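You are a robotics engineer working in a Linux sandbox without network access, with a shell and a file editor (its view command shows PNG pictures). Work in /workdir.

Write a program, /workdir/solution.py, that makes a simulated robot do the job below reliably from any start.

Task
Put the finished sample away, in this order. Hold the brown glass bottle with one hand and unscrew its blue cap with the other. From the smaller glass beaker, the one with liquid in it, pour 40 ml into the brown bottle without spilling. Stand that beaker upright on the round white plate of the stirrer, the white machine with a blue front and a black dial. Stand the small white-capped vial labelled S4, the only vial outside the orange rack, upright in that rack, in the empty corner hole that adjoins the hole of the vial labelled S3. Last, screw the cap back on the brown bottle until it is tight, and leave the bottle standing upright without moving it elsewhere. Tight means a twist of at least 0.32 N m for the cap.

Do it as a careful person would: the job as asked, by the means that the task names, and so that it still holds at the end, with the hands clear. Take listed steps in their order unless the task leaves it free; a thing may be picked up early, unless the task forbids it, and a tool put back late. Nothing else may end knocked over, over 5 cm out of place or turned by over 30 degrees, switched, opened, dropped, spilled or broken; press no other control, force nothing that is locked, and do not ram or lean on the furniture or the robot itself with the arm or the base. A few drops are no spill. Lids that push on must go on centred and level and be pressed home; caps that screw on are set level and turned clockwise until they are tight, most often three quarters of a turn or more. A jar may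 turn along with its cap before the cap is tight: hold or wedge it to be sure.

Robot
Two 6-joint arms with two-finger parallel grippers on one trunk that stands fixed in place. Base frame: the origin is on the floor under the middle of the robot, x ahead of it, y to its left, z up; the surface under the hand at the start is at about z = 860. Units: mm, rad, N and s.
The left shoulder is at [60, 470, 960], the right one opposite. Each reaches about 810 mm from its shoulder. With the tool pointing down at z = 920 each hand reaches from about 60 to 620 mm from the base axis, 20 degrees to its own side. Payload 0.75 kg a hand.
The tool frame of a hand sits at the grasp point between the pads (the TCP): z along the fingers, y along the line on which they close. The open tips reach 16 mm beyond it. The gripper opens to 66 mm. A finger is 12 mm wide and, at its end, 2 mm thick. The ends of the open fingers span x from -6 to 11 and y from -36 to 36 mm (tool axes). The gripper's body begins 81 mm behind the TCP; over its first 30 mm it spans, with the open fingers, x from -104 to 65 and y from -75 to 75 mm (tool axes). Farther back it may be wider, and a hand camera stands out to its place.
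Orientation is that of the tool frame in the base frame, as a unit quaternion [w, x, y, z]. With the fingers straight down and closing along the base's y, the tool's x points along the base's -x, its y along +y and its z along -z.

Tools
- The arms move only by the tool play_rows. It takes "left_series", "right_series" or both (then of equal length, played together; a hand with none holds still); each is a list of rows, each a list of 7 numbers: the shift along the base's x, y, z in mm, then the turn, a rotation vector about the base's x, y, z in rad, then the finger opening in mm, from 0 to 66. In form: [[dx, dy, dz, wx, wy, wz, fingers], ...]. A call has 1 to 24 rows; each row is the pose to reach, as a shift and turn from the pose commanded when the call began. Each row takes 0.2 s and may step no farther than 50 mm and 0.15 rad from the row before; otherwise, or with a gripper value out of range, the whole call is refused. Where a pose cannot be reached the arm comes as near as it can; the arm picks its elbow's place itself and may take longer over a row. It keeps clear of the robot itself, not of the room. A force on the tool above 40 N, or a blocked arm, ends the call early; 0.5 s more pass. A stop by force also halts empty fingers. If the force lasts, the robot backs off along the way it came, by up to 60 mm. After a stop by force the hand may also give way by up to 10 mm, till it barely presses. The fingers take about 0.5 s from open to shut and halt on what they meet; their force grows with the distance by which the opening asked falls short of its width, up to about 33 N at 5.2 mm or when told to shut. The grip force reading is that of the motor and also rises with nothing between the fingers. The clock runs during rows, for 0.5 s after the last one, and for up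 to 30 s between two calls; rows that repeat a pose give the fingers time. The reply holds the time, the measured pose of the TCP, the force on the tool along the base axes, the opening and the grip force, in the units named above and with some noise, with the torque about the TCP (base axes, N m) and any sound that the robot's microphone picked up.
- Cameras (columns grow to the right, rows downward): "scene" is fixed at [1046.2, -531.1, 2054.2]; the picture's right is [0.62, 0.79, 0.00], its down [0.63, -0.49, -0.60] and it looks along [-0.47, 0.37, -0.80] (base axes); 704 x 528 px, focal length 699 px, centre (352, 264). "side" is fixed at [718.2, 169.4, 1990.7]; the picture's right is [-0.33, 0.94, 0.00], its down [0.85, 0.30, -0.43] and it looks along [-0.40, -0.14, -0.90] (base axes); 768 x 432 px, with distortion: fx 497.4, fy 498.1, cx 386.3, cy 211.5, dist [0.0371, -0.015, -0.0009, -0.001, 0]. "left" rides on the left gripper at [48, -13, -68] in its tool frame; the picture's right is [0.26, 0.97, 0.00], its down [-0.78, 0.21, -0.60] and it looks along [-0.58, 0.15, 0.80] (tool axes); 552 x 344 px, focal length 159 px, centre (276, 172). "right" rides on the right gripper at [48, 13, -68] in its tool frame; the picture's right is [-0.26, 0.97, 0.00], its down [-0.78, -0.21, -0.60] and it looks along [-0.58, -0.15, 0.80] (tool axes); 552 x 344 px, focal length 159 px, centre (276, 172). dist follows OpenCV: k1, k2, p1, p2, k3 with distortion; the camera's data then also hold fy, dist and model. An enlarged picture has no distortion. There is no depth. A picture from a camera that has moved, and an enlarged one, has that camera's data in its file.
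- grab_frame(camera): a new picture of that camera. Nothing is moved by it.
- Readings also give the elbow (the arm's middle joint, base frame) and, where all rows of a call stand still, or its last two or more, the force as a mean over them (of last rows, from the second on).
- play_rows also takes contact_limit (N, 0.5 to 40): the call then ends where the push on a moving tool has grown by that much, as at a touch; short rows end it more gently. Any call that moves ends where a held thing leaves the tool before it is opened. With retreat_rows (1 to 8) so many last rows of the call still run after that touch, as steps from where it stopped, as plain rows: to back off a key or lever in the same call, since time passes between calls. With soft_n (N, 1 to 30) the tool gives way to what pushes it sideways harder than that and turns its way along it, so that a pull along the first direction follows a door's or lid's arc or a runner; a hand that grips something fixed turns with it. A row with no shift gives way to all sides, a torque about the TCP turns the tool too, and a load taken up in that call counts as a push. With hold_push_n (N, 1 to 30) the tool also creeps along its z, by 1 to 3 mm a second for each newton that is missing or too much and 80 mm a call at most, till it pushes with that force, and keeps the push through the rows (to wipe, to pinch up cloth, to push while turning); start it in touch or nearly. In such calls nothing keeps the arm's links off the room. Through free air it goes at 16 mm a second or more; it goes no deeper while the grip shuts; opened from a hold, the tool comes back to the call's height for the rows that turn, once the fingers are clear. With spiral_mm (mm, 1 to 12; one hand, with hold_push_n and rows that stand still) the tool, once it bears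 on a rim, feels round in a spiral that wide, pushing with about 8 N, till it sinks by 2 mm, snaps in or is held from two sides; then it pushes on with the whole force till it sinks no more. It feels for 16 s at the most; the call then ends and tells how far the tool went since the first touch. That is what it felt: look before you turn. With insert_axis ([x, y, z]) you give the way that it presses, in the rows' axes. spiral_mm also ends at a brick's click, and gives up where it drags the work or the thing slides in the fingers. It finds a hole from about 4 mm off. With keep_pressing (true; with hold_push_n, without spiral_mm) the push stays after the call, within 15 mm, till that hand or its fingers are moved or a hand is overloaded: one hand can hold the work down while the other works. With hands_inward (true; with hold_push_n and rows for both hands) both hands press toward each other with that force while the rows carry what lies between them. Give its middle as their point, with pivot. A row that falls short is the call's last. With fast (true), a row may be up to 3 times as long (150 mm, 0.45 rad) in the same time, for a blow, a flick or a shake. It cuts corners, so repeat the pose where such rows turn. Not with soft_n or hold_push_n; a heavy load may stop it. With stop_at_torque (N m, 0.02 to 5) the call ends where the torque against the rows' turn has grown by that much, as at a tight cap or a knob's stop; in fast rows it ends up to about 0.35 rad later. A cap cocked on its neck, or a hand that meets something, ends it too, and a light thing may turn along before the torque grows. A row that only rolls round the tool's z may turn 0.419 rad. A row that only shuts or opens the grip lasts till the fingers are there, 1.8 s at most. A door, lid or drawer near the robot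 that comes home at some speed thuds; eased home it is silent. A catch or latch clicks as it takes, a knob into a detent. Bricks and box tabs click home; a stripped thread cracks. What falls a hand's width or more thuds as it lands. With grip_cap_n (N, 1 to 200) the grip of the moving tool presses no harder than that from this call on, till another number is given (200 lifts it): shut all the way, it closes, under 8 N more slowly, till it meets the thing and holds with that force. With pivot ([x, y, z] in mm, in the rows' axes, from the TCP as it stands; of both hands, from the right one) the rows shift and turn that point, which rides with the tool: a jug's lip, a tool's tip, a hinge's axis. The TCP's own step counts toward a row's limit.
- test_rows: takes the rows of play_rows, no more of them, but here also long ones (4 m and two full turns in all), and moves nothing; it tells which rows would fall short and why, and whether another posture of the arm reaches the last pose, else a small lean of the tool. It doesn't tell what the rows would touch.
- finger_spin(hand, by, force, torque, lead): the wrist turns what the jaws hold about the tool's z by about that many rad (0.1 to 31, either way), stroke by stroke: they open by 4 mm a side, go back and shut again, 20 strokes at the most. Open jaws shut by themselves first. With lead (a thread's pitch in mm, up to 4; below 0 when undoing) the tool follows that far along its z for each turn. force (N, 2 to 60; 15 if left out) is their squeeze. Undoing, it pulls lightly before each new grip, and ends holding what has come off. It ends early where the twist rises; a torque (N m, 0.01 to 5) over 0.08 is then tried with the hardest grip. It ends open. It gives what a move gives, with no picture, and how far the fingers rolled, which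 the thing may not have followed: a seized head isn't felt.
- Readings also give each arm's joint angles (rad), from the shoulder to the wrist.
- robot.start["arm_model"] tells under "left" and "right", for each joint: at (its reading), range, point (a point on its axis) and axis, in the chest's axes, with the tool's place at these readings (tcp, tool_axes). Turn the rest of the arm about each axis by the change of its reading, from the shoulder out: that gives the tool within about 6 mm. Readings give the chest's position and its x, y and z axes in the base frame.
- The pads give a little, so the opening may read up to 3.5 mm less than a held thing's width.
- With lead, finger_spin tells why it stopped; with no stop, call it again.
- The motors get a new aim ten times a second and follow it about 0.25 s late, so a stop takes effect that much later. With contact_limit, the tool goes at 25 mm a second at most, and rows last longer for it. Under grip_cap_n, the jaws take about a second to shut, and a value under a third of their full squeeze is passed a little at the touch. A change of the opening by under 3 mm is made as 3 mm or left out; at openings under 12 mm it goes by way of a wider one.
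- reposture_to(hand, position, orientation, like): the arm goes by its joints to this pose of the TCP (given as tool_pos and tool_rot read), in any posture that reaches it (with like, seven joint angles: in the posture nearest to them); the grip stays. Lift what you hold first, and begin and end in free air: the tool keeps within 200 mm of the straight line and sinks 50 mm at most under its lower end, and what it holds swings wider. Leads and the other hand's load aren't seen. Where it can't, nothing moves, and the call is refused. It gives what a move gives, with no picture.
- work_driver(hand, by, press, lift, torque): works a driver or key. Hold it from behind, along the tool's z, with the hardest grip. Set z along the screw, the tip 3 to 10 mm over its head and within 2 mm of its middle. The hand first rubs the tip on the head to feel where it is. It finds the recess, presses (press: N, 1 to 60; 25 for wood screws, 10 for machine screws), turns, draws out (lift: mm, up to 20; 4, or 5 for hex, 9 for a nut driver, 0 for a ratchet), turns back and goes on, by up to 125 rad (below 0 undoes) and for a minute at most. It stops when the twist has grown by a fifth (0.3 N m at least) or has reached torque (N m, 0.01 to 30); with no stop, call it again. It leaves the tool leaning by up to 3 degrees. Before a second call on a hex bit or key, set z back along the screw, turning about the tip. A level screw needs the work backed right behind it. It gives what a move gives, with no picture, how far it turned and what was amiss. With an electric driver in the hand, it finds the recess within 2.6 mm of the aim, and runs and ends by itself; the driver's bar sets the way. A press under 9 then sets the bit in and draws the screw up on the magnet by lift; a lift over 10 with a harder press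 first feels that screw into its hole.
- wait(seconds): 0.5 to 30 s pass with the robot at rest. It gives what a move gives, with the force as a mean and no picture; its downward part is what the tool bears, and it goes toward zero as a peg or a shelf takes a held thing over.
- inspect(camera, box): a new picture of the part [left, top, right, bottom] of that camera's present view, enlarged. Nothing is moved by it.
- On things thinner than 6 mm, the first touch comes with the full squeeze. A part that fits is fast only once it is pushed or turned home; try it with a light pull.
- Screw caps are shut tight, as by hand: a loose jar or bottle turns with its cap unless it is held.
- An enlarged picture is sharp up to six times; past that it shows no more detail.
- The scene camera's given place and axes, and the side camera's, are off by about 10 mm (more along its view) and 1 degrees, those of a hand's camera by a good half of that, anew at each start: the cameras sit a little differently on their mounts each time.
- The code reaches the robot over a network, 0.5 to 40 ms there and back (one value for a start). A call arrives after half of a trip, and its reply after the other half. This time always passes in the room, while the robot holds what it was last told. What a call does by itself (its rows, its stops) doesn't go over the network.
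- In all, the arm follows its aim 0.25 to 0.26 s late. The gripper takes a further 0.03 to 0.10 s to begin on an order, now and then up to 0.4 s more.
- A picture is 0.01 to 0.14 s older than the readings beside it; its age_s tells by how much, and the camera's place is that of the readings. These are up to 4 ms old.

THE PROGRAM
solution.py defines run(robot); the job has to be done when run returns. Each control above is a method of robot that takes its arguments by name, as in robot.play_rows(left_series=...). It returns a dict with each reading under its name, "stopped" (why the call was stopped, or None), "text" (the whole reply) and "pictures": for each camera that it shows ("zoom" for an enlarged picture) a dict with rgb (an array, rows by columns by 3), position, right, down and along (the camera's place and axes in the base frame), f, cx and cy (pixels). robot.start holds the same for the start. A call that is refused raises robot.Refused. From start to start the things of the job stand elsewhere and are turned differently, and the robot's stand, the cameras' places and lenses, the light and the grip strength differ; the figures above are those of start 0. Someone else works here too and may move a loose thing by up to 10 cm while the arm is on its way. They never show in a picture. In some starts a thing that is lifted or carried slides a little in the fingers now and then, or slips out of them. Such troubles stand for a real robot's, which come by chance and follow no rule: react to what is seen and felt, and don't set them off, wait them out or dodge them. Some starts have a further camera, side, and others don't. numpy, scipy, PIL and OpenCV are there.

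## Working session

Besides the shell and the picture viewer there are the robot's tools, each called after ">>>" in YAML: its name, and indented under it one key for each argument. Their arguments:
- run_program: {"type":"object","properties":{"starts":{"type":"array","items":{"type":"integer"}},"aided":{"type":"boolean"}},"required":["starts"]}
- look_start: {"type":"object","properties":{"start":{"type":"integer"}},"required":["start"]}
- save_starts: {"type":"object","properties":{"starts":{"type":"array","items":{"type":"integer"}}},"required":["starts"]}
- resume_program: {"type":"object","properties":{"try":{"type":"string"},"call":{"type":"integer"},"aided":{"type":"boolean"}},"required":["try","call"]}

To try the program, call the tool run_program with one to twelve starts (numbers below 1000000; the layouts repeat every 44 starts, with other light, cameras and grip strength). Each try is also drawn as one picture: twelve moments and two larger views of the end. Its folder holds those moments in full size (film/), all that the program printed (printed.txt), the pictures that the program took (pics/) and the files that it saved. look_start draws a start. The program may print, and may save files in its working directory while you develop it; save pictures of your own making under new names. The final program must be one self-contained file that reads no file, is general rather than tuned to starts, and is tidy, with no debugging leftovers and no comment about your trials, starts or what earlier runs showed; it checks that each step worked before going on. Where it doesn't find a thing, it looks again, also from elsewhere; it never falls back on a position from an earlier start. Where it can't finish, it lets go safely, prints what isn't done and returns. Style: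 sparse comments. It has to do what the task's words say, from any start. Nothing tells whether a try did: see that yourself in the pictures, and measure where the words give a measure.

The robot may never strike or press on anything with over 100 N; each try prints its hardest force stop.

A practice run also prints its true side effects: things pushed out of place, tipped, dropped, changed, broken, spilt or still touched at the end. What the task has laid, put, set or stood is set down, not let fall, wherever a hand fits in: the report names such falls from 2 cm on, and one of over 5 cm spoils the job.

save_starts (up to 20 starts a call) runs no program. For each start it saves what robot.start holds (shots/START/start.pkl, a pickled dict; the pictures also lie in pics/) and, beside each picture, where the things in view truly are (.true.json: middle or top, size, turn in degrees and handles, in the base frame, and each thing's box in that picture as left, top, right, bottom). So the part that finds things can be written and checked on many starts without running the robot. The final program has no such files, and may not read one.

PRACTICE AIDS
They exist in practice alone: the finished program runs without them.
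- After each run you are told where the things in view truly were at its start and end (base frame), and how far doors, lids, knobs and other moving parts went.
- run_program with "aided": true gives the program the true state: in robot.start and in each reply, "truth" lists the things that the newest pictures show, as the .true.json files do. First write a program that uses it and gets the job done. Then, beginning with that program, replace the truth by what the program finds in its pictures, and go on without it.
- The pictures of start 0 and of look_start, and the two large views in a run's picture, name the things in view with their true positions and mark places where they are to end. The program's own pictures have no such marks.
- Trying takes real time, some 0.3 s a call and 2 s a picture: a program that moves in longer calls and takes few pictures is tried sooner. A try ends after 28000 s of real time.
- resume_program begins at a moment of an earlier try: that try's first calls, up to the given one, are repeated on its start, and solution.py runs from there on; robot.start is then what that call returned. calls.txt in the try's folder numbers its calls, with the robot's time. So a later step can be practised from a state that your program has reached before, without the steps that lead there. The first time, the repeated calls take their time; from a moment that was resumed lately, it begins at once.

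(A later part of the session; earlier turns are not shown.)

```bash
cd /workdir; cat src/g_bottle.py src/i_vial.py
```

```text
class CapWork:
    """One hand holds the bottle by its shoulder, the other works the cap."""

    HOLD, GRIP, HOVER, LOOSELY = 102.0, 143.0, 144.0, 56.0

    def __init__(self, job):
        self.job, self.bottle, self.cap = job, job.bottle, job.cap
        self.holder = self.turner = self.pitch = self.ends = self.offset = None
        self.screwed = 0.0

    def strokes(self, hand):
        """The steepest pitch of a hand that allows long strokes, and the headings at their ends."""
        top = at(self.bottle.place, self.GRIP)
        toward = bearing(top - hand.base)
        for pitch in np.pi / 2 - np.array([0.0, 0.2, 0.35, 0.5, 0.62, 0.75]):
            longest, run = [], []
            for heading in toward + (np.arange(-2.9, 2.95, 0.1) if pitch > 1.5 else np.arange(-1.0, 1.05, 0.05)):
                q = hand.solve(facing(heading, pitch), top)
                free = q is not None and hand.stretch(q) < 580 and hand.room([q], [self.bottle], self.LOOSELY) > 2
                run = run + [heading] if free else []
                longest = max(longest, run, key=len)
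            if longest and longest[-1] - longest[0] > 1.05:
                middle, half = (longest[0] + longest[-1]) / 2, min((longest[-1] - longest[0]) / 2, 1.35)
                q = hand.solve(facing(middle, pitch), top + 32 * UP)
                if q is not None and hand.stretch(q) < 586:
                    return pitch, (middle - half, middle + half)
        raise Failed('the cap is out of reach')

    def picks(self, hand, pitch):
        """Ways for a hand to take the cap from the bench, with their costs."""
        place = self.cap.place
        for swerve in np.arange(-2.8, 2.9, 0.2) if pitch > 1.5 else np.arange(-0.8, 0.9, 0.2):
            heading = bearing(place - hand.base) + swerve
            yield abs(swerve) / 2, [(facing(heading, pitch), at(place, h)) for h in (75, 45, 22)], heading

    def plan(self, holder):
        """Cost, first pose, and the other hand's strokes of the best way for this hand to reach round the bottle."""
        place, ways = self.bottle.place, []
        for swerve in np.arange(-0.9, 0.95, 0.15):
            for pitch in (0.0, 0.15, 0.3, 0.4):
                R = facing(bearing(place - holder.base) + swerve, pitch)
                poses = [(R, at(place, self.HOLD + 3) - s * R[:, 2]) for s in (75, 50, 25, 4)]
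                ways.append((0.7 * abs(swerve) + 2 * pitch + holder.cost(poses, [self.bottle], OPEN), poses))
        best = np.inf, None, None
        for cost, poses in sorted(ways, key=lambda way: way[0])[:20]:
            if cost >= best[0]:
                break
            try:
                turner = holder.other.beside(holder.solve(*poses[-1]), 57)
                pitch, ends = self.strokes(turner)
                if self.cap.place is not None:
                    turner.best(self.picks(turner, pitch), [self.cap], OPEN)
            except Failed:
                continue
            cost += 3 * (np.pi / 2 - pitch) + 0.7 * (2.7 - ends[1] + ends[0])
            if cost < best[0]:
                best = cost, poses[0], (pitch, ends)
        return best

    def plan_hold(self):
        _, pose, strokes = self.plan(self.holder)
        if pose is None:
            raise Failed('the hands cannot both reach the bottle')
        return [self.job.viewpoint(self.holder, self.bottle), pose], pose[0], *strokes

    def hold(self):
        for hand in self.job.hands:
            self.job.rest(hand)
        hand = self.holder = min(self.job.hands, key=lambda hand: self.plan(hand)[0])
        self.turner = hand.other
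        hand.fingers(OPEN, rest=0)
        _, R, self.pitch, self.ends = self.job.inspect(hand, self.bottle, self.plan_hold)
        p = self.bottle.place + self.HOLD * UP - 4 * R[:, 2]
        hand.settle(R, p + 3 * UP - 66 * R[:, 2], across=2.0, tries=3)
        hand.reach(R, p + 3 * UP, speed=45)
        hand.settle(R, p, across=1.0, height=1.5, tries=4)
        self.mark(self.bottle.place)
        self.clasp(57)

    def clasp(self, least):
        """Have the holding hand low on the bottle's shoulder, which the opening tells, and bearing down."""
        hand, axis = self.holder, self.axis(0)
        for _ in range(4):
            if hand.grip == 0 and hand.width <= least:
                R, p = hand.pose()
                p -= (60 - hand.width) / 1.3 * UP
                hand.let_go()
                hand.settle(R, p, across=1.0, height=1.5, tries=4)
            if hand.grip:
                hand.play([hand.q - 0.4 * hand.PLAY * np.sign(hand.jacobian(hand.q)[2])] * 2)
                hand.shut(self.bottle.name, 44, 65)
                self.mark(axis)
            if hand.width > least:
                return None if hand.push.any() else hand.press(12)
        raise Failed('the hand gets no hold on the bottle')

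    def mark(self, place):
        self.offset = place - self.holder.pose()[1]

    def axis(self, height):
        """A point on the bottle's axis, which goes along with the holding hand."""
        return at(self.holder.pose()[1] + self.offset, height)

    def release(self):
        hand = self.holder
        self.bottle.place = self.axis(0)
        hand.let_go()
        R, p = hand.pose()
        hand.reach(R, p - 70 * R[:, 2] + 8 * UP)
        self.job.rest(hand)

    def stroke(self, by, **options):
        """Turn the hand about the cap's axis, anticlockwise from above, as far as it reaches."""
        hand = self.turner
        R, p = hand.pose()
        axis = R @ facing(0, self.pitch)[2]
        rows = int(np.ceil(abs(by) / (0.13 if self.pitch > 1.5 else 0.07)))
        poses = [(turn(s * by * axis) @ R, p) for s in np.arange(1, rows + 1) / rows]
        while poses and hand.solve(*poses[-1]) is None:
            poses.pop()
        return hand.along(poses, **options)

    def heading(self):
        """Where in its stroke the turning hand is."""
        middle = np.mean(self.ends)
        return middle + wrap(bearing(self.turner.pose()[0][:, 1]) - np.pi / 2 - middle)

    def regain(self, heading):
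        """Open the turning hand and bring it round the cap to this heading."""
        hand = self.turner
        if hand.grip != self.LOOSELY:
            hand.let_go(self.LOOSELY)
        for slack in (0.1, 0.2, 0.3):
            if abs(heading - self.heading()) < slack:
                return
            self.stroke(heading - self.heading())
        raise Failed('the hand does not get round the cap')

    def grip(self, heading):
        """Take the cap anew at this heading."""
        self.regain(heading)
        self.turner.settle(facing(heading, self.pitch), self.axis(self.GRIP), across=0.9, height=1.5, tries=4)
        self.turner.shut(self.cap.name, 42, 49)
        self.clasp(53)

    def come_down(self):
        """Put the turning hand's open fingers round the cap on the bottle."""
        hand, R = self.turner, facing(np.mean(self.ends), self.pitch)
        hand.fingers(self.LOOSELY, rest=0)
        hand.go(R, self.axis(self.GRIP + 32))
        if not self.bottle.confirm(hand.look(self.bottle.middle(), self.bottle.size())):
            raise Failed('the cap does not show from above')
        self.mark(self.bottle.place)
        hand.settle(R, self.axis(self.GRIP + 22), across=1.5, height=4, tries=3)
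        hand.reach(R, self.axis(self.GRIP), speed=35)

    def span(self):
        """How far the turning hand is above the holding one."""
        return self.turner.pose()[1][2] - self.holder.pose()[1][2]

    def comes_off(self, span):
        """Pull lightly on the cap, which was gripped at this span; tells whether it follows."""
        hand = self.turner
        R, p = hand.pose()
        pull = 9 + 5 * hand.give()
        if self.span() < span + 8:
            hand.line(R, p + pull * UP, speed=25, rest=1)
        if self.span() > span + 8 and hand.width > 42:
            return True
        hand.line(R, hand.pose()[1] - 0.6 * pull * UP, speed=25)
        return False

    def unscrew(self):
        """Turn the cap till it follows a light pull, lift it off and stand it aside."""
        hand, turned = self.turner, 0.0
        while turned < 18:
            self.grip(self.ends[0])
            start, span = self.heading(), self.span()
            self.stroke(self.ends[1] - start)
            turned += max(self.heading() - start, 0.5)
            if (turned > 7.3 or self.span() > span + 5) and self.comes_off(span):
                break
        else:
            raise Failed('the cap does not come off')
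        self.bottle.wear_cap(False)
        middle, heading = np.mean(self.ends), self.heading()
        hand.take(self.cap, heading, 15, hand.pose()[1] - (self.GRIP - Cap.LOOSE) * UP)
        hand.reach(*hand.carrying(rot_z(heading), self.axis(self.HOVER + 2)), speed=35)
        self.stroke(middle - heading)
        hand.home = middle, self.axis(Cap.LOOSE)
        self.job.set_aside(hand)

    def capped(self):
        """See that the bottle stands, and whether it wears its cap."""
        self.job.look_at(self.job.right, self.bottle)
        if self.bottle.capped:
            self.cap.place = None
        elif self.cap.place is None:
            self.job.search(self.job.right, self.cap)
        return self.bottle.capped

    def open(self):
        if self.bottle.capped:
            self.hold()
            self.come_down()
            self.unscrew()
            self.job.rest(self.turner)
            self.release()
        if self.capped():
            raise Failed('the cap is still on the bottle')

    def plan_pick(self):
        poses, heading = self.turner.best(self.picks(self.turner, self.pitch), [self.cap], OPEN)
        return poses[:1], heading

    def pick_cap(self):
        hand = self.turner
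        hand.fingers(OPEN, rest=0)
        _, heading = self.job.inspect(hand, self.cap, self.plan_pick)
        R, p = facing(heading, self.pitch), self.cap.place + 22 * UP
        hand.reach(R, p, speed=40)
        hand.settle(R, p, across=1.0, height=1.3)
        hand.shut(self.cap.name, 42, 49)
        self.cap.confirm(hand.look(self.cap.middle(), 35))
        hand.take(self.cap, heading, 15)
        hand.reach(R, p + 40 * UP)
        hand.review(10)

    def sight_cap(self, height):
        """Foot and tilt of the cap, whose foot is at this height, as the holding hand sees it."""
        view = self.holder.look(self.axis(138), 45)
        foot, tilt = Cap.from_below(view, self.axis(height))
        return brought_to(height, view, foot, 23.5), tilt

    def centre(self, axes):
        """Bring the cap over the neck as the holding hand's camera sees them; gives its foot."""
        hand, foot = self.turner, self.axis(self.HOVER)
        hand.review(12)
        for _ in range(5):
            hand.hover(axes, foot, across=0.6)
            miss = self.axis(0) - at(self.sight_cap(hand.carried()[1][2] - BENCH)[0], 0)
            foot = at(hand.carried()[1] + miss, self.HOVER)
            if norm(miss) < 0.8:
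                break
        return foot

    def refit(self):
        """Set the cap level on the neck."""
        hand, axes = self.turner, rot_z(np.mean(self.ends))
        self.pick_cap()
        self.mark(Bottle.from_below(self.holder.look(self.axis(125), 35), self.axis(0)))
        hand.go(*hand.carrying(axes, self.axis(self.HOVER + 10)))
        for _ in range(4):
            if hand.ease(axes, at(self.centre(axes), Cap.LOOSE - 8)) > 16:
                hand.feel_in()
            foot = hand.carried()[1]
            if foot[2] < BENCH + Cap.LOOSE + 8 and apart(foot, self.axis(0)) < 9:
                self.mark(foot)
                hand.let_go(self.LOOSELY)
                self.cap.place, self.screwed = None, 0.0
                return self.bottle.wear_cap(True)
            hand.reach(*hand.carrying(axes, at(foot, self.HOVER + 4)), speed=25)
            self.clasp(53)
        raise Failed('the cap does not go over the neck')

    def twist(self):
        """The torque on the cap, from the part of the reading that the last joint gives."""
        hand = self.turner
        return abs(hand.pose()[0][:, 2] @ hand.reply[hand.side + '_ft_torque']) / np.sin(self.pitch)

    def firm(self):
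        """Turn on in small steps; tells whether the twist gets well past what tight and the joint's friction come to."""
        twists = []
        self.clasp(50)
        while len(twists) < 12 and self.heading() > self.ends[0] - 0.1:
            self.stroke(-0.06)
            twists.append(self.twist())
            if self.turner.width > 42 and (twists[-1] > 0.75 or sum(twist > 0.6 for twist in twists) > 3):
                return True
        return False

    def tighten(self):
        limit = self.screwed + 14
        while self.screwed < limit:
            self.grip(self.ends[1])
            start = self.heading()
            tight = self.stroke(self.ends[0] - start, stop_at_torque=0.3) and self.firm()
            self.screwed += max(start - self.heading(), 0.7)
            if tight:
                return
        raise Failed('the cap does not get tight')

    def close(self):
        job = self.job
        if not self.capped():
            job.look_at(min(job.hands, key=lambda hand: apart(hand.base, self.cap.place)), self.cap)
        self.hold()
        if self.bottle.capped:
            self.come_down()
        else:
            self.refit()
        self.tighten()
        self.regain(np.mean(self.ends))
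        if self.screwed < 3.5 or self.sight_cap(Cap.SEATED)[1] > 0.12:
            self.unscrew()
            raise Failed('the cap sat askew')
        job.rest(self.turner)
        self.release()
        if not self.capped():
            raise Failed('the cap is not on the bottle')
        job.rest(job.right)


class Racking:
    """The left hand, camera on top, stands the vial in the rack."""

    GRIP, SLIDE = 58.0, 3.0

    def __init__(self, job):
        self.job, self.hand, self.vial, self.rack = job, job.left, job.vial, job.rack
        self.hole = self.pitch = None

    def plan_read(self):
        hand, rack = self.hand, self.rack
        ahead = bearing(rack.axes[:, 0])
        return hand.best([(abs(swerve + 0.3) + (back - 90) / 100, [(facing(ahead + swerve, 1.0), at(rack.place - back * level(ahead + swerve), 135))])
                          for swerve in np.arange(-0.7, 0.3, 0.2) for back in (90, 120, 150)])

    def choose_hole(self):
        """The back corner behind the front corner's vial that reads S3."""
        (view,), = self.job.inspect(self.hand, self.rack, self.plan_read)
        view = self.hand.look(self.rack.place + self.rack.axes @ [-21, 0, 40], 50)
        leads = {}
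        for y in (-42, 42):
            one, _, three = label_scores(view, self.rack.hole((-21, y)) - Rack.FLOOR * UP)
            leads[y] = three - one
        if abs(leads[42] - leads[-42]) < 0.1:
            raise Failed('the labels in the rack cannot be read')
        self.hole = 21, max(leads, key=leads.get)

    def tool(self, heading, pitch, foot):
        return facing(heading, pitch, np.pi), foot + self.GRIP * UP - 7 * level(heading)

    def plan_insert(self):
        hand, foot = self.hand, self.rack.hole(self.hole)
        toward = bearing(foot - hand.base)
        options = [(3 * (0.9 - pitch) + abs(swerve - 0.2), [self.tool(toward + swerve, pitch, foot + h * UP) for h in (72, 30)], toward + swerve, pitch)
                   for pitch in np.arange(0.5, 0.91, 0.1) for swerve in (-0.3, -0.2, 0.2, 0.3)]
        poses, heading, pitch = hand.best(options, width=30)
        return poses[:1], heading, pitch

    def plan_pick(self):
        hand, foot = self.hand, at(self.vial.place, 0)
        toward = bearing(foot - hand.base)
        options = [(abs(swerve - 0.2), [self.tool(toward + swerve, self.pitch, foot + h * UP - b * level(toward + swerve)) for h, b in ((45, 20), (25, 10), (0, 0))],
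                    toward + swerve) for swerve in np.r_[-1.2:-0.15:0.15, 0.2:1.3:0.15]]
        poses, heading = hand.best(options, [self.vial], 46)
        return poses[:1], heading

    def pick(self):
        hand = self.hand
        hand.rise()
        hand.fingers(46, rest=0)
        _, heading = self.job.inspect(hand, self.vial, self.plan_pick)
        R, p = self.tool(heading, self.pitch, self.vial.place)
        hand.reach(R, p, speed=40)
        hand.settle(R, p, across=1.0, height=1.5)
        hand.shut(self.vial.name, 25, 32)
        self.vial.confirm(hand.look(self.vial.place + 60 * UP, 25))
        hand.take(self.vial, heading, 54)
        hand.reach(R, p + 30 * UP)
        hand.review(self.SLIDE)

    def insert(self, inward):
        """Lower the vial into its hole, trying a little nearer and farther if it meets the rack's top."""
        hand, axes, foot = self.hand, rot_z(inward), self.rack.hole(self.hole)
        hand.go(*hand.carrying(axes, foot + 72 * UP))
        hand.hover(axes, foot + 66 * UP, across=2.0, height=4, tries=3)
        hand.review(self.SLIDE)
        hand.reach(*hand.carrying(axes, foot + 30 * UP), speed=30)
        self.rack.confirm(hand.look(self.rack.middle(), 90))
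        for shift in (0, 2.5, -2.5):
            foot = self.rack.hole(self.hole) + shift * level(inward)
            hand.review(self.SLIDE)
            hand.hover(axes, foot + 28 * UP, across=0.7)
            if hand.ease(axes, foot - 5 * UP) < 15:
                hand.let_go(37)
                R, p = hand.pose()
                return hand.reach(R, p + 35 * UP - 10 * level(inward), speed=40)
            hand.reach(*hand.carrying(axes, foot + 34 * UP), speed=25)
        hand.reach(*hand.carrying(axes, foot + 60 * UP), speed=30)
        raise Failed('the vial does not go into its hole')

    def stow(self):
        if self.hole is None:
            self.choose_hole()
        if self.rack.gap(self.vial.place[None]) > 0:
            _, inward, self.pitch = self.job.inspect(self.hand, self.rack, self.plan_insert)
            self.pick()
            self.insert(inward)
        foot = self.rack.hole(self.hole)
        self.vial.place = foot
        self.job.verify(self.hand, self.vial, foot, 6)
```

```bash
cd /workdir; ls runs/050_start28 | head -80; cat runs/050_start28/printed.txt | tail -40; cat tools/l.sh; cat dev/inst.py; cat exp/f1.py
```

```text
calls.txt
f061_1_Bottle.jpg
f061_1_Bottle.vw
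f064_2_Bottle.jpg
f064_2_Bottle.vw
f073_3_Bottle.jpg
f073_3_Bottle.vw
f100_4_Cap.jpg
f100_4_Cap.vw
f123_5_Bottle.jpg
f123_5_Bottle.vw
f125_6_Bottle.jpg
f125_6_Bottle.vw
f129_7_Beaker.jpg
f129_7_Beaker.vw
f131_8_Beaker.jpg
f131_8_Beaker.vw
f132_10_Beaker.jpg
f132_10_Beaker.vw
f132_11_Beaker.jpg
f132_11_Beaker.vw
f132_9_Beaker.jpg
f132_9_Beaker.vw
f136_12_Beaker.jpg
f136_12_Beaker.vw
f144_r_Beaker.jpg
f144_r_Beaker.vw
f153_13_Bottle.jpg
f153_13_Bottle.vw
f157_14_Beaker.jpg
f157_14_Beaker.vw
f168_15_Beaker.jpg
f168_15_Beaker.vw
f170_16_Beaker.jpg
f170_16_Beaker.vw
f171_17_Beaker.jpg
f171_17_Beaker.vw
f171_18_Beaker.jpg
f171_18_Beaker.vw
f171_19_Beaker.jpg
f171_19_Beaker.vw
f174_20_Beaker.jpg
f174_20_Beaker.vw
f179_r_Beaker.jpg
f179_r_Beaker.vw
f181_r_Beaker.jpg
f181_r_Beaker.vw
f182_21_Bottle.jpg
f182_21_Bottle.vw
f183_22_Bottle.jpg
f183_22_Bottle.vw
f190_r_Beaker.jpg
f190_r_Beaker.vw
f207_23_Bottle.jpg
f207_23_Bottle.vw
f216_24_Bottle.jpg
f216_24_Bottle.vw
f219_25_Beaker.jpg
f219_25_Beaker.vw
f221_26_Beaker.jpg
f221_26_Beaker.vw
f222_27_Beaker.jpg
f222_27_Beaker.vw
f222_28_Beaker.jpg
f222_28_Beaker.vw
f222_29_Beaker.jpg
f222_29_Beaker.vw
f224_30_Beaker.jpg
f224_30_Beaker.vw
f232_31_Bottle.jpg
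f232_31_Bottle.vw
f235_32_Beaker.jpg
f235_32_Beaker.vw
f237_33_Beaker.jpg
f237_33_Beaker.vw
f238_34_Beaker.jpg
f238_34_Beaker.vw
f238_35_Beaker.jpg
f238_35_Beaker.vw
f238_36_Beaker.jpg
FAIL pour 145 Slipped('the small beaker slipped from the right hand')
searched small beaker 166
FAIL pour 183 Failed('the bottle is not seen under the beaker')
searched brown bottle 214
FAIL pour 224 Failed('the right hand does not reach [ 241. -530.  909.]')
FAIL pour 240 Failed('the right hand does not reach [ 240. -530.  909.]')
FAIL pour 256 Failed('the right hand does not reach [ 240. -530.  909.]')
#!/bin/bash
# l.sh run from to [pattern]
awk -v a=$2 -v b=$3 '/^\[/{n=substr($1,2)+0} n>=a&&n<=b' /workdir/runs/$1/log.txt | grep -v '^  \|^$\|^Traceback\|from_below<sight_cap.* sh 0.[0-5]' | grep -E "${4:-.}" | sed 's/stopped in row/row/; s/; the commanded pose is now the measured one//; s/CapWork\.//; s/Hand\.//; s/  */ /g; s/\[ /[/g' | cut -c1-${W:-170}


import inspect as _insp, traceback
G={}
def drawfit(v,edges,p,R=np.eye(3),reach=1.5,scale=1.0):
    im=cv2.resize(v.rgb,None,fx=scale,fy=scale,interpolation=cv2.INTER_CUBIC).copy(); place=lambda c:p+c@R.T
    def dots(uv,col,r):
        for q in uv*scale-.5:
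            if abs(q).max()<5000: cv2.circle(im,(int(q[0]*16),int(q[1]*16)),r,col,-1,cv2.LINE_AA,4)
    for e in edges:
        dots(v.project(place(e.points(lambda c:v.project(place(c))))),(255,0,0),12)
        dots(e.seek(v,place,reach)[1],(0,255,0),12)
    return im
def say(*a):
    r=G['r']; print('[%d t%.0f]'%(r.n,r.last.get('t',0)),*a,flush=True,file=G.setdefault('f',None) or G.update(f=open('log.txt','a')) or G['f'])
def who(k=2,n=2): return '<'.join(f.function for f in _insp.stack()[k:k+n])
TN={'Bottle':('lab bottle',68),'Cap':('cap',13),'Beaker':('small beaker',36),'Vial':('sample vial',28),'Plate':('stirrer plate',70)}
def true_of(name):
    t=G['r'].truth.get(name)
    if name=='sample vial': t=G['r'].vial
    return None if t is None else np.array(t.get('centre',t.get('top')),float)
_fit=fit
def fit(views,edges,p,R=np.eye(3),*a,**k):
    out=_fit(views,edges,p,R,*a,**k)
    fr=_insp.stack()[1]; me=fr.frame.f_locals.get('self'); w=who(2,3); cl=type(me).__name__
    if cl=='NoneType': cl='Cap'
    if cl=='CapWork': cl='Cap' if edges[0].signal is blueness else 'Bottle'
    if cl=='Pouring': cl='Bottle'
    if cl=='Racking': cl='Vial'
    e=''
    if cl in TN and 'follow' not in w and true_of(TN[cl][0]) is not None: e='err %s'%(out[0]+out[1][:,2]*TN[cl][1]-true_of(TN[cl][0]))
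    say('fit',cl,w,'sh',' '.join('%.2f'%s for s in out[2]),out[0]-[0,0,BENCH],'moved',out[0]-p,'tilt%.1f'%np.degrees(np.arccos(min(1,out[1][2,2]))),e)
    G['k']=G.get('k',0)+1; name='f%03d_%d_%s'%(G['r'].n,G['k'],cl)
    cv2.imwrite(name+'.jpg',drawfit(views[-1],edges,out[0],out[1])[...,::-1])
    if G.get('keep'):
        v=copy.copy(views[-1]); v.signals={}; v.fit=(p,R,out); keep(name,v)
    return out
_play=Arm.play
def _p(self,aims,grip=None,**o):
    s=_play(self,aims,grip,**o)
    if s or extra(self.reply)[1:] or G.get('verbose'): say(self.side,who(3,4),'stop:',s,*ft(self),'w%.1f'%self.width,self.pose()[1]-[0,0,BENCH],extra(self.reply))
    return s
Arm.play=_p
def watch(cls,name,after):
    f=getattr(cls,name)
    def g(self,*a,**k):
        out=f(self,*a,**k); m=after(self,out,*a); m and say(cls.__name__+'.'+name,m); return out
    setattr(cls,name,g)
def fmt(*a): return ' '.join('%.2f'%x if isinstance(x,(float,np.floating)) else str(x) for x in a)
def light(job):
    for v in [job.bench.given,job.bench.overview]+[s[1] for s in job.bench.sightings]: v.signals.clear()
    for s in job.bench.sightings: s[1].rgb=s[1].rgb[:1,:1].copy()
watch(Hand,'shut',lambda s,o,*a:fmt(s.side,a[0],s.width,s.pose()[1]-[0,0,BENCH]))
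watch(Hand,'ease',lambda s,o,*a:fmt(who(3,1),o,*ft(s),s.carried()[1]-[0,0,BENCH]))
watch(CapWork,'stroke',lambda s,o,*a:fmt(a[0],s.heading(),*ft(s.turner),'tw',s.twist(),s.turner.pose()[1]-[0,0,BENCH],'hw',s.holder.width,(o or '')[:60]) if s.turner.grip==0 else None)
watch(CapWork,'hold',lambda s,o,*a:fmt(s.holder.side,s.pitch,*s.ends,'w',s.holder.width))
watch(CapWork,'tighten',lambda s,o,*a:G.update(tw=round(s.twist(),2),screwed=round(s.screwed,1)) or fmt(s.screwed,s.twist()))
watch(Beaker,'content',lambda s,o,*a:fmt(o))
watch(Pouring,'plan_pour',lambda s,o,*a:fmt(*o,'spout',s.spout))
watch(Pouring,'tip',lambda s,o,*a:fmt(*np.degrees(a[2:]),G.get('tilt',0.)))
watch(Pouring,'measure',lambda s,o,*a:G.setdefault('ml',[]).append(round(o,1)) or fmt(o))
watch(Racking,'choose_hole',lambda s,o,*a:fmt(s.hole,s.rack.hole(s.hole)))
watch(Bench,'calibrate',lambda s,o,*a:fmt(sum(x[0] is a[0] for x in s.sightings)))
watch(Job,'search',lambda s,o,*a:print('searched',a[1].name,G['r'].n) or fmt(a[1].name,a[1].place))
watch(Bottle,'confirm',lambda s,o,*a:fmt(o,s.capped,'blue',np.median(a[0].sample(a[0].signal(blueness),a[0].project(s.place+ring(8,130,12))[None]))))
watch(Hand,'call',lambda s,o,*a:a[0]=='wait' and s.load and s.carried()[0][2,2]<.7 and G.update(tilt=np.degrees(np.arccos(s.carried()[0][2,2]))) or None)
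_review=Hand.review
def review(s,limit=np.inf):
    old=s.seat; look=s.look; box=[]
    s.look=lambda *a:box.append(look(*a)) or box[-1]
    try: return _review(s,limit)
    finally:
        del s.look
        cl=type(s.load).__name__; ax,foot=s.carried(); t=G['r'].truth.get(TN[cl][0]); e=''
        if cl=='Vial': t=G['r'].vial
        if t: e=fmt('err',foot+ax[:,2]*TN[cl][1]-t['centre'],'tilt',np.degrees(np.arccos(min(1,ax[2,2]))),t.get('tilt'))
        say('review',cl,who(2,2),'same' if s.seat[1] is old[1] else fmt('NEW turn',np.degrees(turn_of(s.seat[0]@s.first_seat[0].T)),'foot',s.seat[1]-s.first_seat[1]),e)
        if cl=='Beaker':
            v=box[0]; v.signals={}; v.tool=s.pose(); v.seat=old; v.truth=t; name='f%03d_r_Beaker'%G['r'].n; keep(name,v)
            cv2.imwrite(name+'.jpg',drawfit(v,s.load.edges,foot,ax)[...,::-1])
Hand.review=review
RESUME=None
def run(robot):
    r=G['r']=Log(robot); G['keep']=True
    if RESUME: k0,(job,caps,pouring,racking)=restore(r,RESUME)
    else: k0=0; job=Job(r); caps,pouring,racking=CapWork(job),Pouring(job),Racking(job)
    def survey():
        job.survey(); say(*[fmt(t.name,t.place) for t in job.things])
    steps=[survey,caps.open,pouring.pour,pouring.stand,racking.stow,caps.close]
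    for k,step in list(enumerate(steps))[k0:]:
        say('=====',k,step.__name__)
        for _ in range(5):
            try: step(); break
            except Exception as e:
                say(traceback.format_exc()); print('FAIL',step.__name__,r.n,repr(e))
                if not isinstance(e,Failed): return
                if not (job.withdraw() or job.withdraw()): return
        else: return
        light(job); save(r,'s%d'%(k+1),(k+1,(job,caps,pouring,racking)))
    print('DONE',G.get('ml'),G.get('tw'),G.get('screwed'))
```

```bash
cd /workdir; W=210 tools/l.sh 050_start28 120 260; grep -n "^1[3-5][0-9]" runs/050_start28/calls.txt | cut -c1-200
```

```text
[123 t261] fit Bottle confirm<confirm<g sh 0.68 [311.4 -206.9 1. ] moved [0.7 2.6 1. ] tilt0.0 err [-7.6 -1.9 1. ]
[123 t261] Bottle.confirm True False blue -15.87
[123 t261] ===== 2 pour
[125 t262] fit Bottle confirm<confirm<g sh 0.71 [311.5 -207.2 1. ] moved [0.1 -0.3 1. ] tilt0.0 err [-7.5 -2.2 1. ]
[125 t262] Bottle.confirm True False blue -16.86
[129 t267] fit Beaker confirm<inspect<measure sh 0.69 [341.2 -300.7 0.7] moved [0.7 -0.7 0.7] tilt0.0 err [-8.8 -1.7 0.7]
[131 t270] fit Beaker confirm<inspect<measure sh 0.67 [340. -302.7 3.1] moved [-1.1 -2. 3.1] tilt0.0 err [-10. -3.7 3.1]
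[132 t270] fit Beaker confirm<measure<g sh 0.77 [340.6 -300.4 0.1] moved [0.5 2.3 0.1] tilt0.0 err [-9.4 -1.4 0.1]
[132 t270] Beaker.content 56.19
[132 t270] fit Beaker confirm<measure<g sh 0.69 [341.2 -300.7 0.7] moved [0.6 -0.3 0.7] tilt0.0 err [-8.8 -1.7 0.7]
[132 t270] Beaker.content 57.70
[132 t270] fit Beaker confirm<measure<g sh 0.67 [340. -302.7 3.1] moved [-1.1 -2. 3.1] tilt0.0 err [-10. -3.7 3.1]
[132 t270] Beaker.content 54.23
[132 t270] Pouring.measure 56.19
[132 t270] Pouring.plan_pour 0.54 0.00 0.81 spout 1.57
[136 t277] fit Beaker confirm<lift<pour sh 0.71 [338.1 -296. 3.5] moved [-1.9 6.7 3.5] tilt0.0 err [-11.9 3. 3.5]
[142 t288] shut right small beaker 50.80 [338.9 -296.3 42.2]
[144 t290] review Beaker lift<pour same err [-9.5 -1.3 4.2] tilt 0.39 1
[145 t292] right follow<swing<<genexpr><travel stop: row 6 (right hand): the held thing left the tool [2.2 2. 2.5] T-0.06 w0.0 [338.3 -294.6 145. ] ['stopped in row 6 (right hand): the held thing left the tool;
[145 t292] Traceback (most recent call last):
<run_path>.Slipped: the small beaker slipped from the right hand
[153 t303] fit Bottle confirm<confirm<g sh 0.58 [311.1 -206.3 1.4] moved [-0.4 0.9 1.4] tilt0.0 err [-7.9 -1.3 1.4]
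[153 t303] Bottle.confirm True False blue -21.34
[157 t308] fit Beaker confirm<inspect<measure sh 0.04 [340.6 -292. 0.4] moved [2.3 2.7 0.4] tilt0.0 err [-10.4 -30. 0.4]
[166 t319] Job.search small beaker [342.3 -263.6 860. ]
[168 t323] fit Beaker confirm<inspect<measure sh 0.57 [342.5 -263.3 -1.5] moved [0.2 0.3 -1.5] tilt0.0 err [-8.5 -1.3 -1.5]
[170 t325] fit Beaker confirm<inspect<measure sh 0.64 [342.2 -264.7 3.9] moved [-0.3 -1.4 3.9] tilt0.0 err [-8.8 -2.7 3.9]
[171 t325] fit Beaker confirm<measure<g sh 0.79 [343. -263.1 0.7] moved [0.8 1.6 0.7] tilt0.0 err [-8. -1.1 0.7]
[171 t325] Beaker.content 52.05
[171 t325] fit Beaker confirm<measure<g sh 0.57 [342.5 -263.3 -1.5] moved [-0.5 -0.1 -1.5] tilt0.0 err [-8.5 -1.3 -1.5]
[171 t325] Beaker.content 55.40
[171 t325] fit Beaker confirm<measure<g sh 0.64 [342.2 -264.7 3.9] moved [-0.3 -1.4 3.9] tilt0.0 err [-8.8 -2.7 3.9]
[171 t325] Beaker.content 50.49
[171 t325] Pouring.measure 52.05
[171 t325] Pouring.plan_pour 1.53 0.50 1.31 spout 1.13
[174 t330] fit Beaker confirm<lift<pour sh 0.66 [343.2 -263.2 2.8] moved [1.1 1.5 2.8] tilt0.0 err [-7.8 -1.2 2.8]
[177 t335] shut right small beaker 49.80 [344.3 -262. 40.2]
[179 t337] review Beaker lift<pour same err [-7.7 -2. 3.4] tilt 0.36 0
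[181 t342] review Beaker tip<g same err [-9.1 -0.8 2.3] tilt 28.14 28
[182 t342] fit Bottle check_bottle<tip<g sh 0.10 [307.9 -209.6 1.1] moved [-3.2 -3.3 -0.3] tilt0.0 err [8.9 -20.6 1.1]
[183 t342] fit Bottle check_bottle<tip<g sh 0.14 [317.7 -208.6 1.3] moved [6.6 -2.3 -0. ] tilt0.0 err [18.7 -19.6 1.3]
[183 t342] Traceback (most recent call last):
<run_path>.Failed: the bottle is not seen under the beaker
[190 t354] review Beaker put<set_aside NEW turn [-0. -3.8 -0. ] foot [-1.2 0.2 1.2] err [-13.6 -1.8 5.3] tilt 3.93 3
[197 t367] ease put 20.18 [0.4 0. 7.5] T-0.10 [279.3 -549.7 5.2]
[207 t382] fit Bottle confirm<confirm<g sh 0.08 [312. -205.6 -2.1] moved [0.9 0.7 -2.1] tilt0.0 err [13. -16.6 -2.1]
[207 t382] Bottle.confirm False False blue 16.78
[214 t389] Job.search brown bottle [292.6 -190.3 860. ]
[216 t392] fit Bottle confirm<confirm<g sh 0.62 [291.9 -190.5 1.3] moved [-0.7 -0.2 1.3] tilt0.0 err [-7.1 -1.5 1.3]
[216 t392] Bottle.confirm True False blue -20.07
[219 t397] fit Beaker confirm<inspect<measure sh 0.69 [280.1 -548.4 1.7] moved [0.9 1.3 1.7] tilt0.0 err [-12.9 -0.4 1.7]
[221 t399] fit Beaker confirm<inspect<measure sh 0.58 [280.5 -548.2 4. ] moved [0.3 0.2 4. ] tilt0.0 err [-12.5 -0.2 4. ]
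[222 t399] fit Beaker confirm<measure<g sh 0.86 [277.5 -549.4 0.1] moved [-2.9 -1.2 0.1] tilt0.0 err [-15.5 -1.4 0.1]
[222 t399] Beaker.content 52.29
[222 t399] fit Beaker confirm<measure<g sh 0.69 [280.1 -548.4 1.7] moved [2.6 1. 1.7] tilt0.0 err [-12.9 -0.4 1.7]
[222 t399] Beaker.content 55.75
[222 t399] fit Beaker confirm<measure<g sh 0.58 [280.5 -548.2 4. ] moved [0.3 0.2 4. ] tilt0.0 err [-12.5 -0.2 4. ]
[222 t399] Beaker.content 50.95
[222 t399] Pouring.measure 52.29
[222 t399] Pouring.plan_pour -0.49 0.00 0.88 spout 0.87
[224 t404] fit Beaker confirm<lift<pour sh 0.51 [280.4 -550.8 -1.4] moved [-0.1 -2.6 -1.4] tilt0.0 err [-12.6 -2.8 -1.4]
[224 t404] Traceback (most recent call last):
<run_path>.Failed: the right hand does not reach [241. -530. 909.]
[232 t416] fit Bottle confirm<confirm<g sh 0.61 [292.1 -190.7 1.2] moved [0.2 -0.2 1.2] tilt0.0 err [-6.9 -1.7 1.2]
[232 t416] Bottle.confirm True False blue -24.78
[235 t420] fit Beaker confirm<inspect<measure sh 0.70 [280.3 -548.4 1.9] moved [-0.1 2.4 1.9] tilt0.0 err [-12.7 -0.4 1.9]
[237 t423] fit Beaker confirm<inspect<measure sh 0.56 [281.1 -548. 3.6] moved [0.8 0.4 3.6] tilt0.0 err [-11.9 0. 3.6]
[238 t423] fit Beaker confirm<measure<g sh 0.87 [277.6 -549.4 0.1] moved [-3.6 -1.4 0.1] tilt0.0 err [-15.4 -1.4 0.1]
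[238 t423] Beaker.content 52.25
[238 t423] fit Beaker confirm<measure<g sh 0.70 [280.3 -548.4 1.9] moved [2.7 1. 1.9] tilt0.0 err [-12.7 -0.4 1.9]
[238 t423] Beaker.content 55.51
[238 t423] fit Beaker confirm<measure<g sh 0.56 [281.1 -548. 3.6] moved [0.8 0.4 3.6] tilt0.0 err [-11.9 0. 3.6]
[238 t423] Beaker.content 51.00
[238 t423] Pouring.measure 52.25
[238 t423] Pouring.plan_pour -0.49 0.00 0.88 spout 0.87
[240 t428] fit Beaker confirm<lift<pour sh 0.52 [280.2 -551.1 -1.1] moved [-0.9 -3.2 -1.1] tilt0.0 err [-12.8 -3.1 -1.1]
[240 t428] Traceback (most recent call last):
<run_path>.Failed: the right hand does not reach [240. -530. 909.]
[248 t440] fit Bottle confirm<confirm<g sh 0.61 [292.4 -191. 1.5] moved [0.3 -0.2 1.5] tilt0.0 err [-6.6 -2. 1.5]
[248 t440] Bottle.confirm True False blue -25.74
[251 t445] fit Beaker confirm<inspect<measure sh 0.69 [280.2 -548.4 2. ] moved [-0. 2.7 2. ] tilt0.0 err [-12.8 -0.4 2. ]
[253 t447] fit Beaker confirm<inspect<measure sh 0.58 [280.4 -547.8 4. ] moved [0.2 0.6 4. ] tilt0.0 err [-12.6 0.2 4. ]
[254 t447] fit Beaker confirm<measure<g sh 0.86 [277.5 -549.4 0.1] moved [-2.9 -1.6 0.1] tilt0.0 err [-15.5 -1.4 0.1]
[254 t447] Beaker.content 52.26
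[254 t447] fit Beaker confirm<measure<g sh 0.69 [280.2 -548.4 2. ] moved [2.7 1. 2. ] tilt0.0 err [-12.8 -0.4 2. ]
[254 t447] Beaker.content 55.10
[254 t447] fit Beaker confirm<measure<g sh 0.58 [280.4 -547.8 4. ] moved [0.2 0.6 4. ] tilt0.0 err [-12.6 0.2 4. ]
[254 t447] Beaker.content 50.82
[254 t447] Pouring.measure 52.26
[254 t447] Pouring.plan_pour -0.49 0.00 0.88 spout 0.87
[256 t452] fit Beaker confirm<lift<pour sh 0.51 [279.9 -551.1 -1.3] moved [-0.6 -3.3 -1.3] tilt0.0 err [-13.1 -3.1 -1.3]
[256 t452] Traceback (most recent call last):
<run_path>.Failed: the right hand does not reach [240. -530. 909.]
130:130 269.6 s play_rows
131:131 269.6 s inspect
132:132 269.6 s inspect
133:133 272.3 s play_rows
134:134 274.2 s play_rows
135:135 276.7 s wait
136:136 276.7 s inspect
137:137 278.6 s play_rows
138:138 280.9 s play_rows
139:139 282.8 s play_rows
140:140 284.7 s play_rows
141:141 286.6 s play_rows
142:142 288.0 s play_rows
143:143 289.9 s play_rows
144:144 289.9 s inspect
145:145 292.5 s play_rows
146:146 293.6 s play_rows
147:147 294.3 s play_rows
148:148 296.1 s play_rows
149:149 297.0 s play_rows
150:150 299.5 s play_rows
151:151 300.6 s play_rows
152:152 303.4 s play_rows
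153:153 303.4 s inspect
154:154 304.2 s play_rows
155:155 305.7 s play_rows
156:156 308.2 s play_rows
157:157 308.2 s inspect
158:158 310.0 s play_rows
159:159 311.5 s play_rows
```

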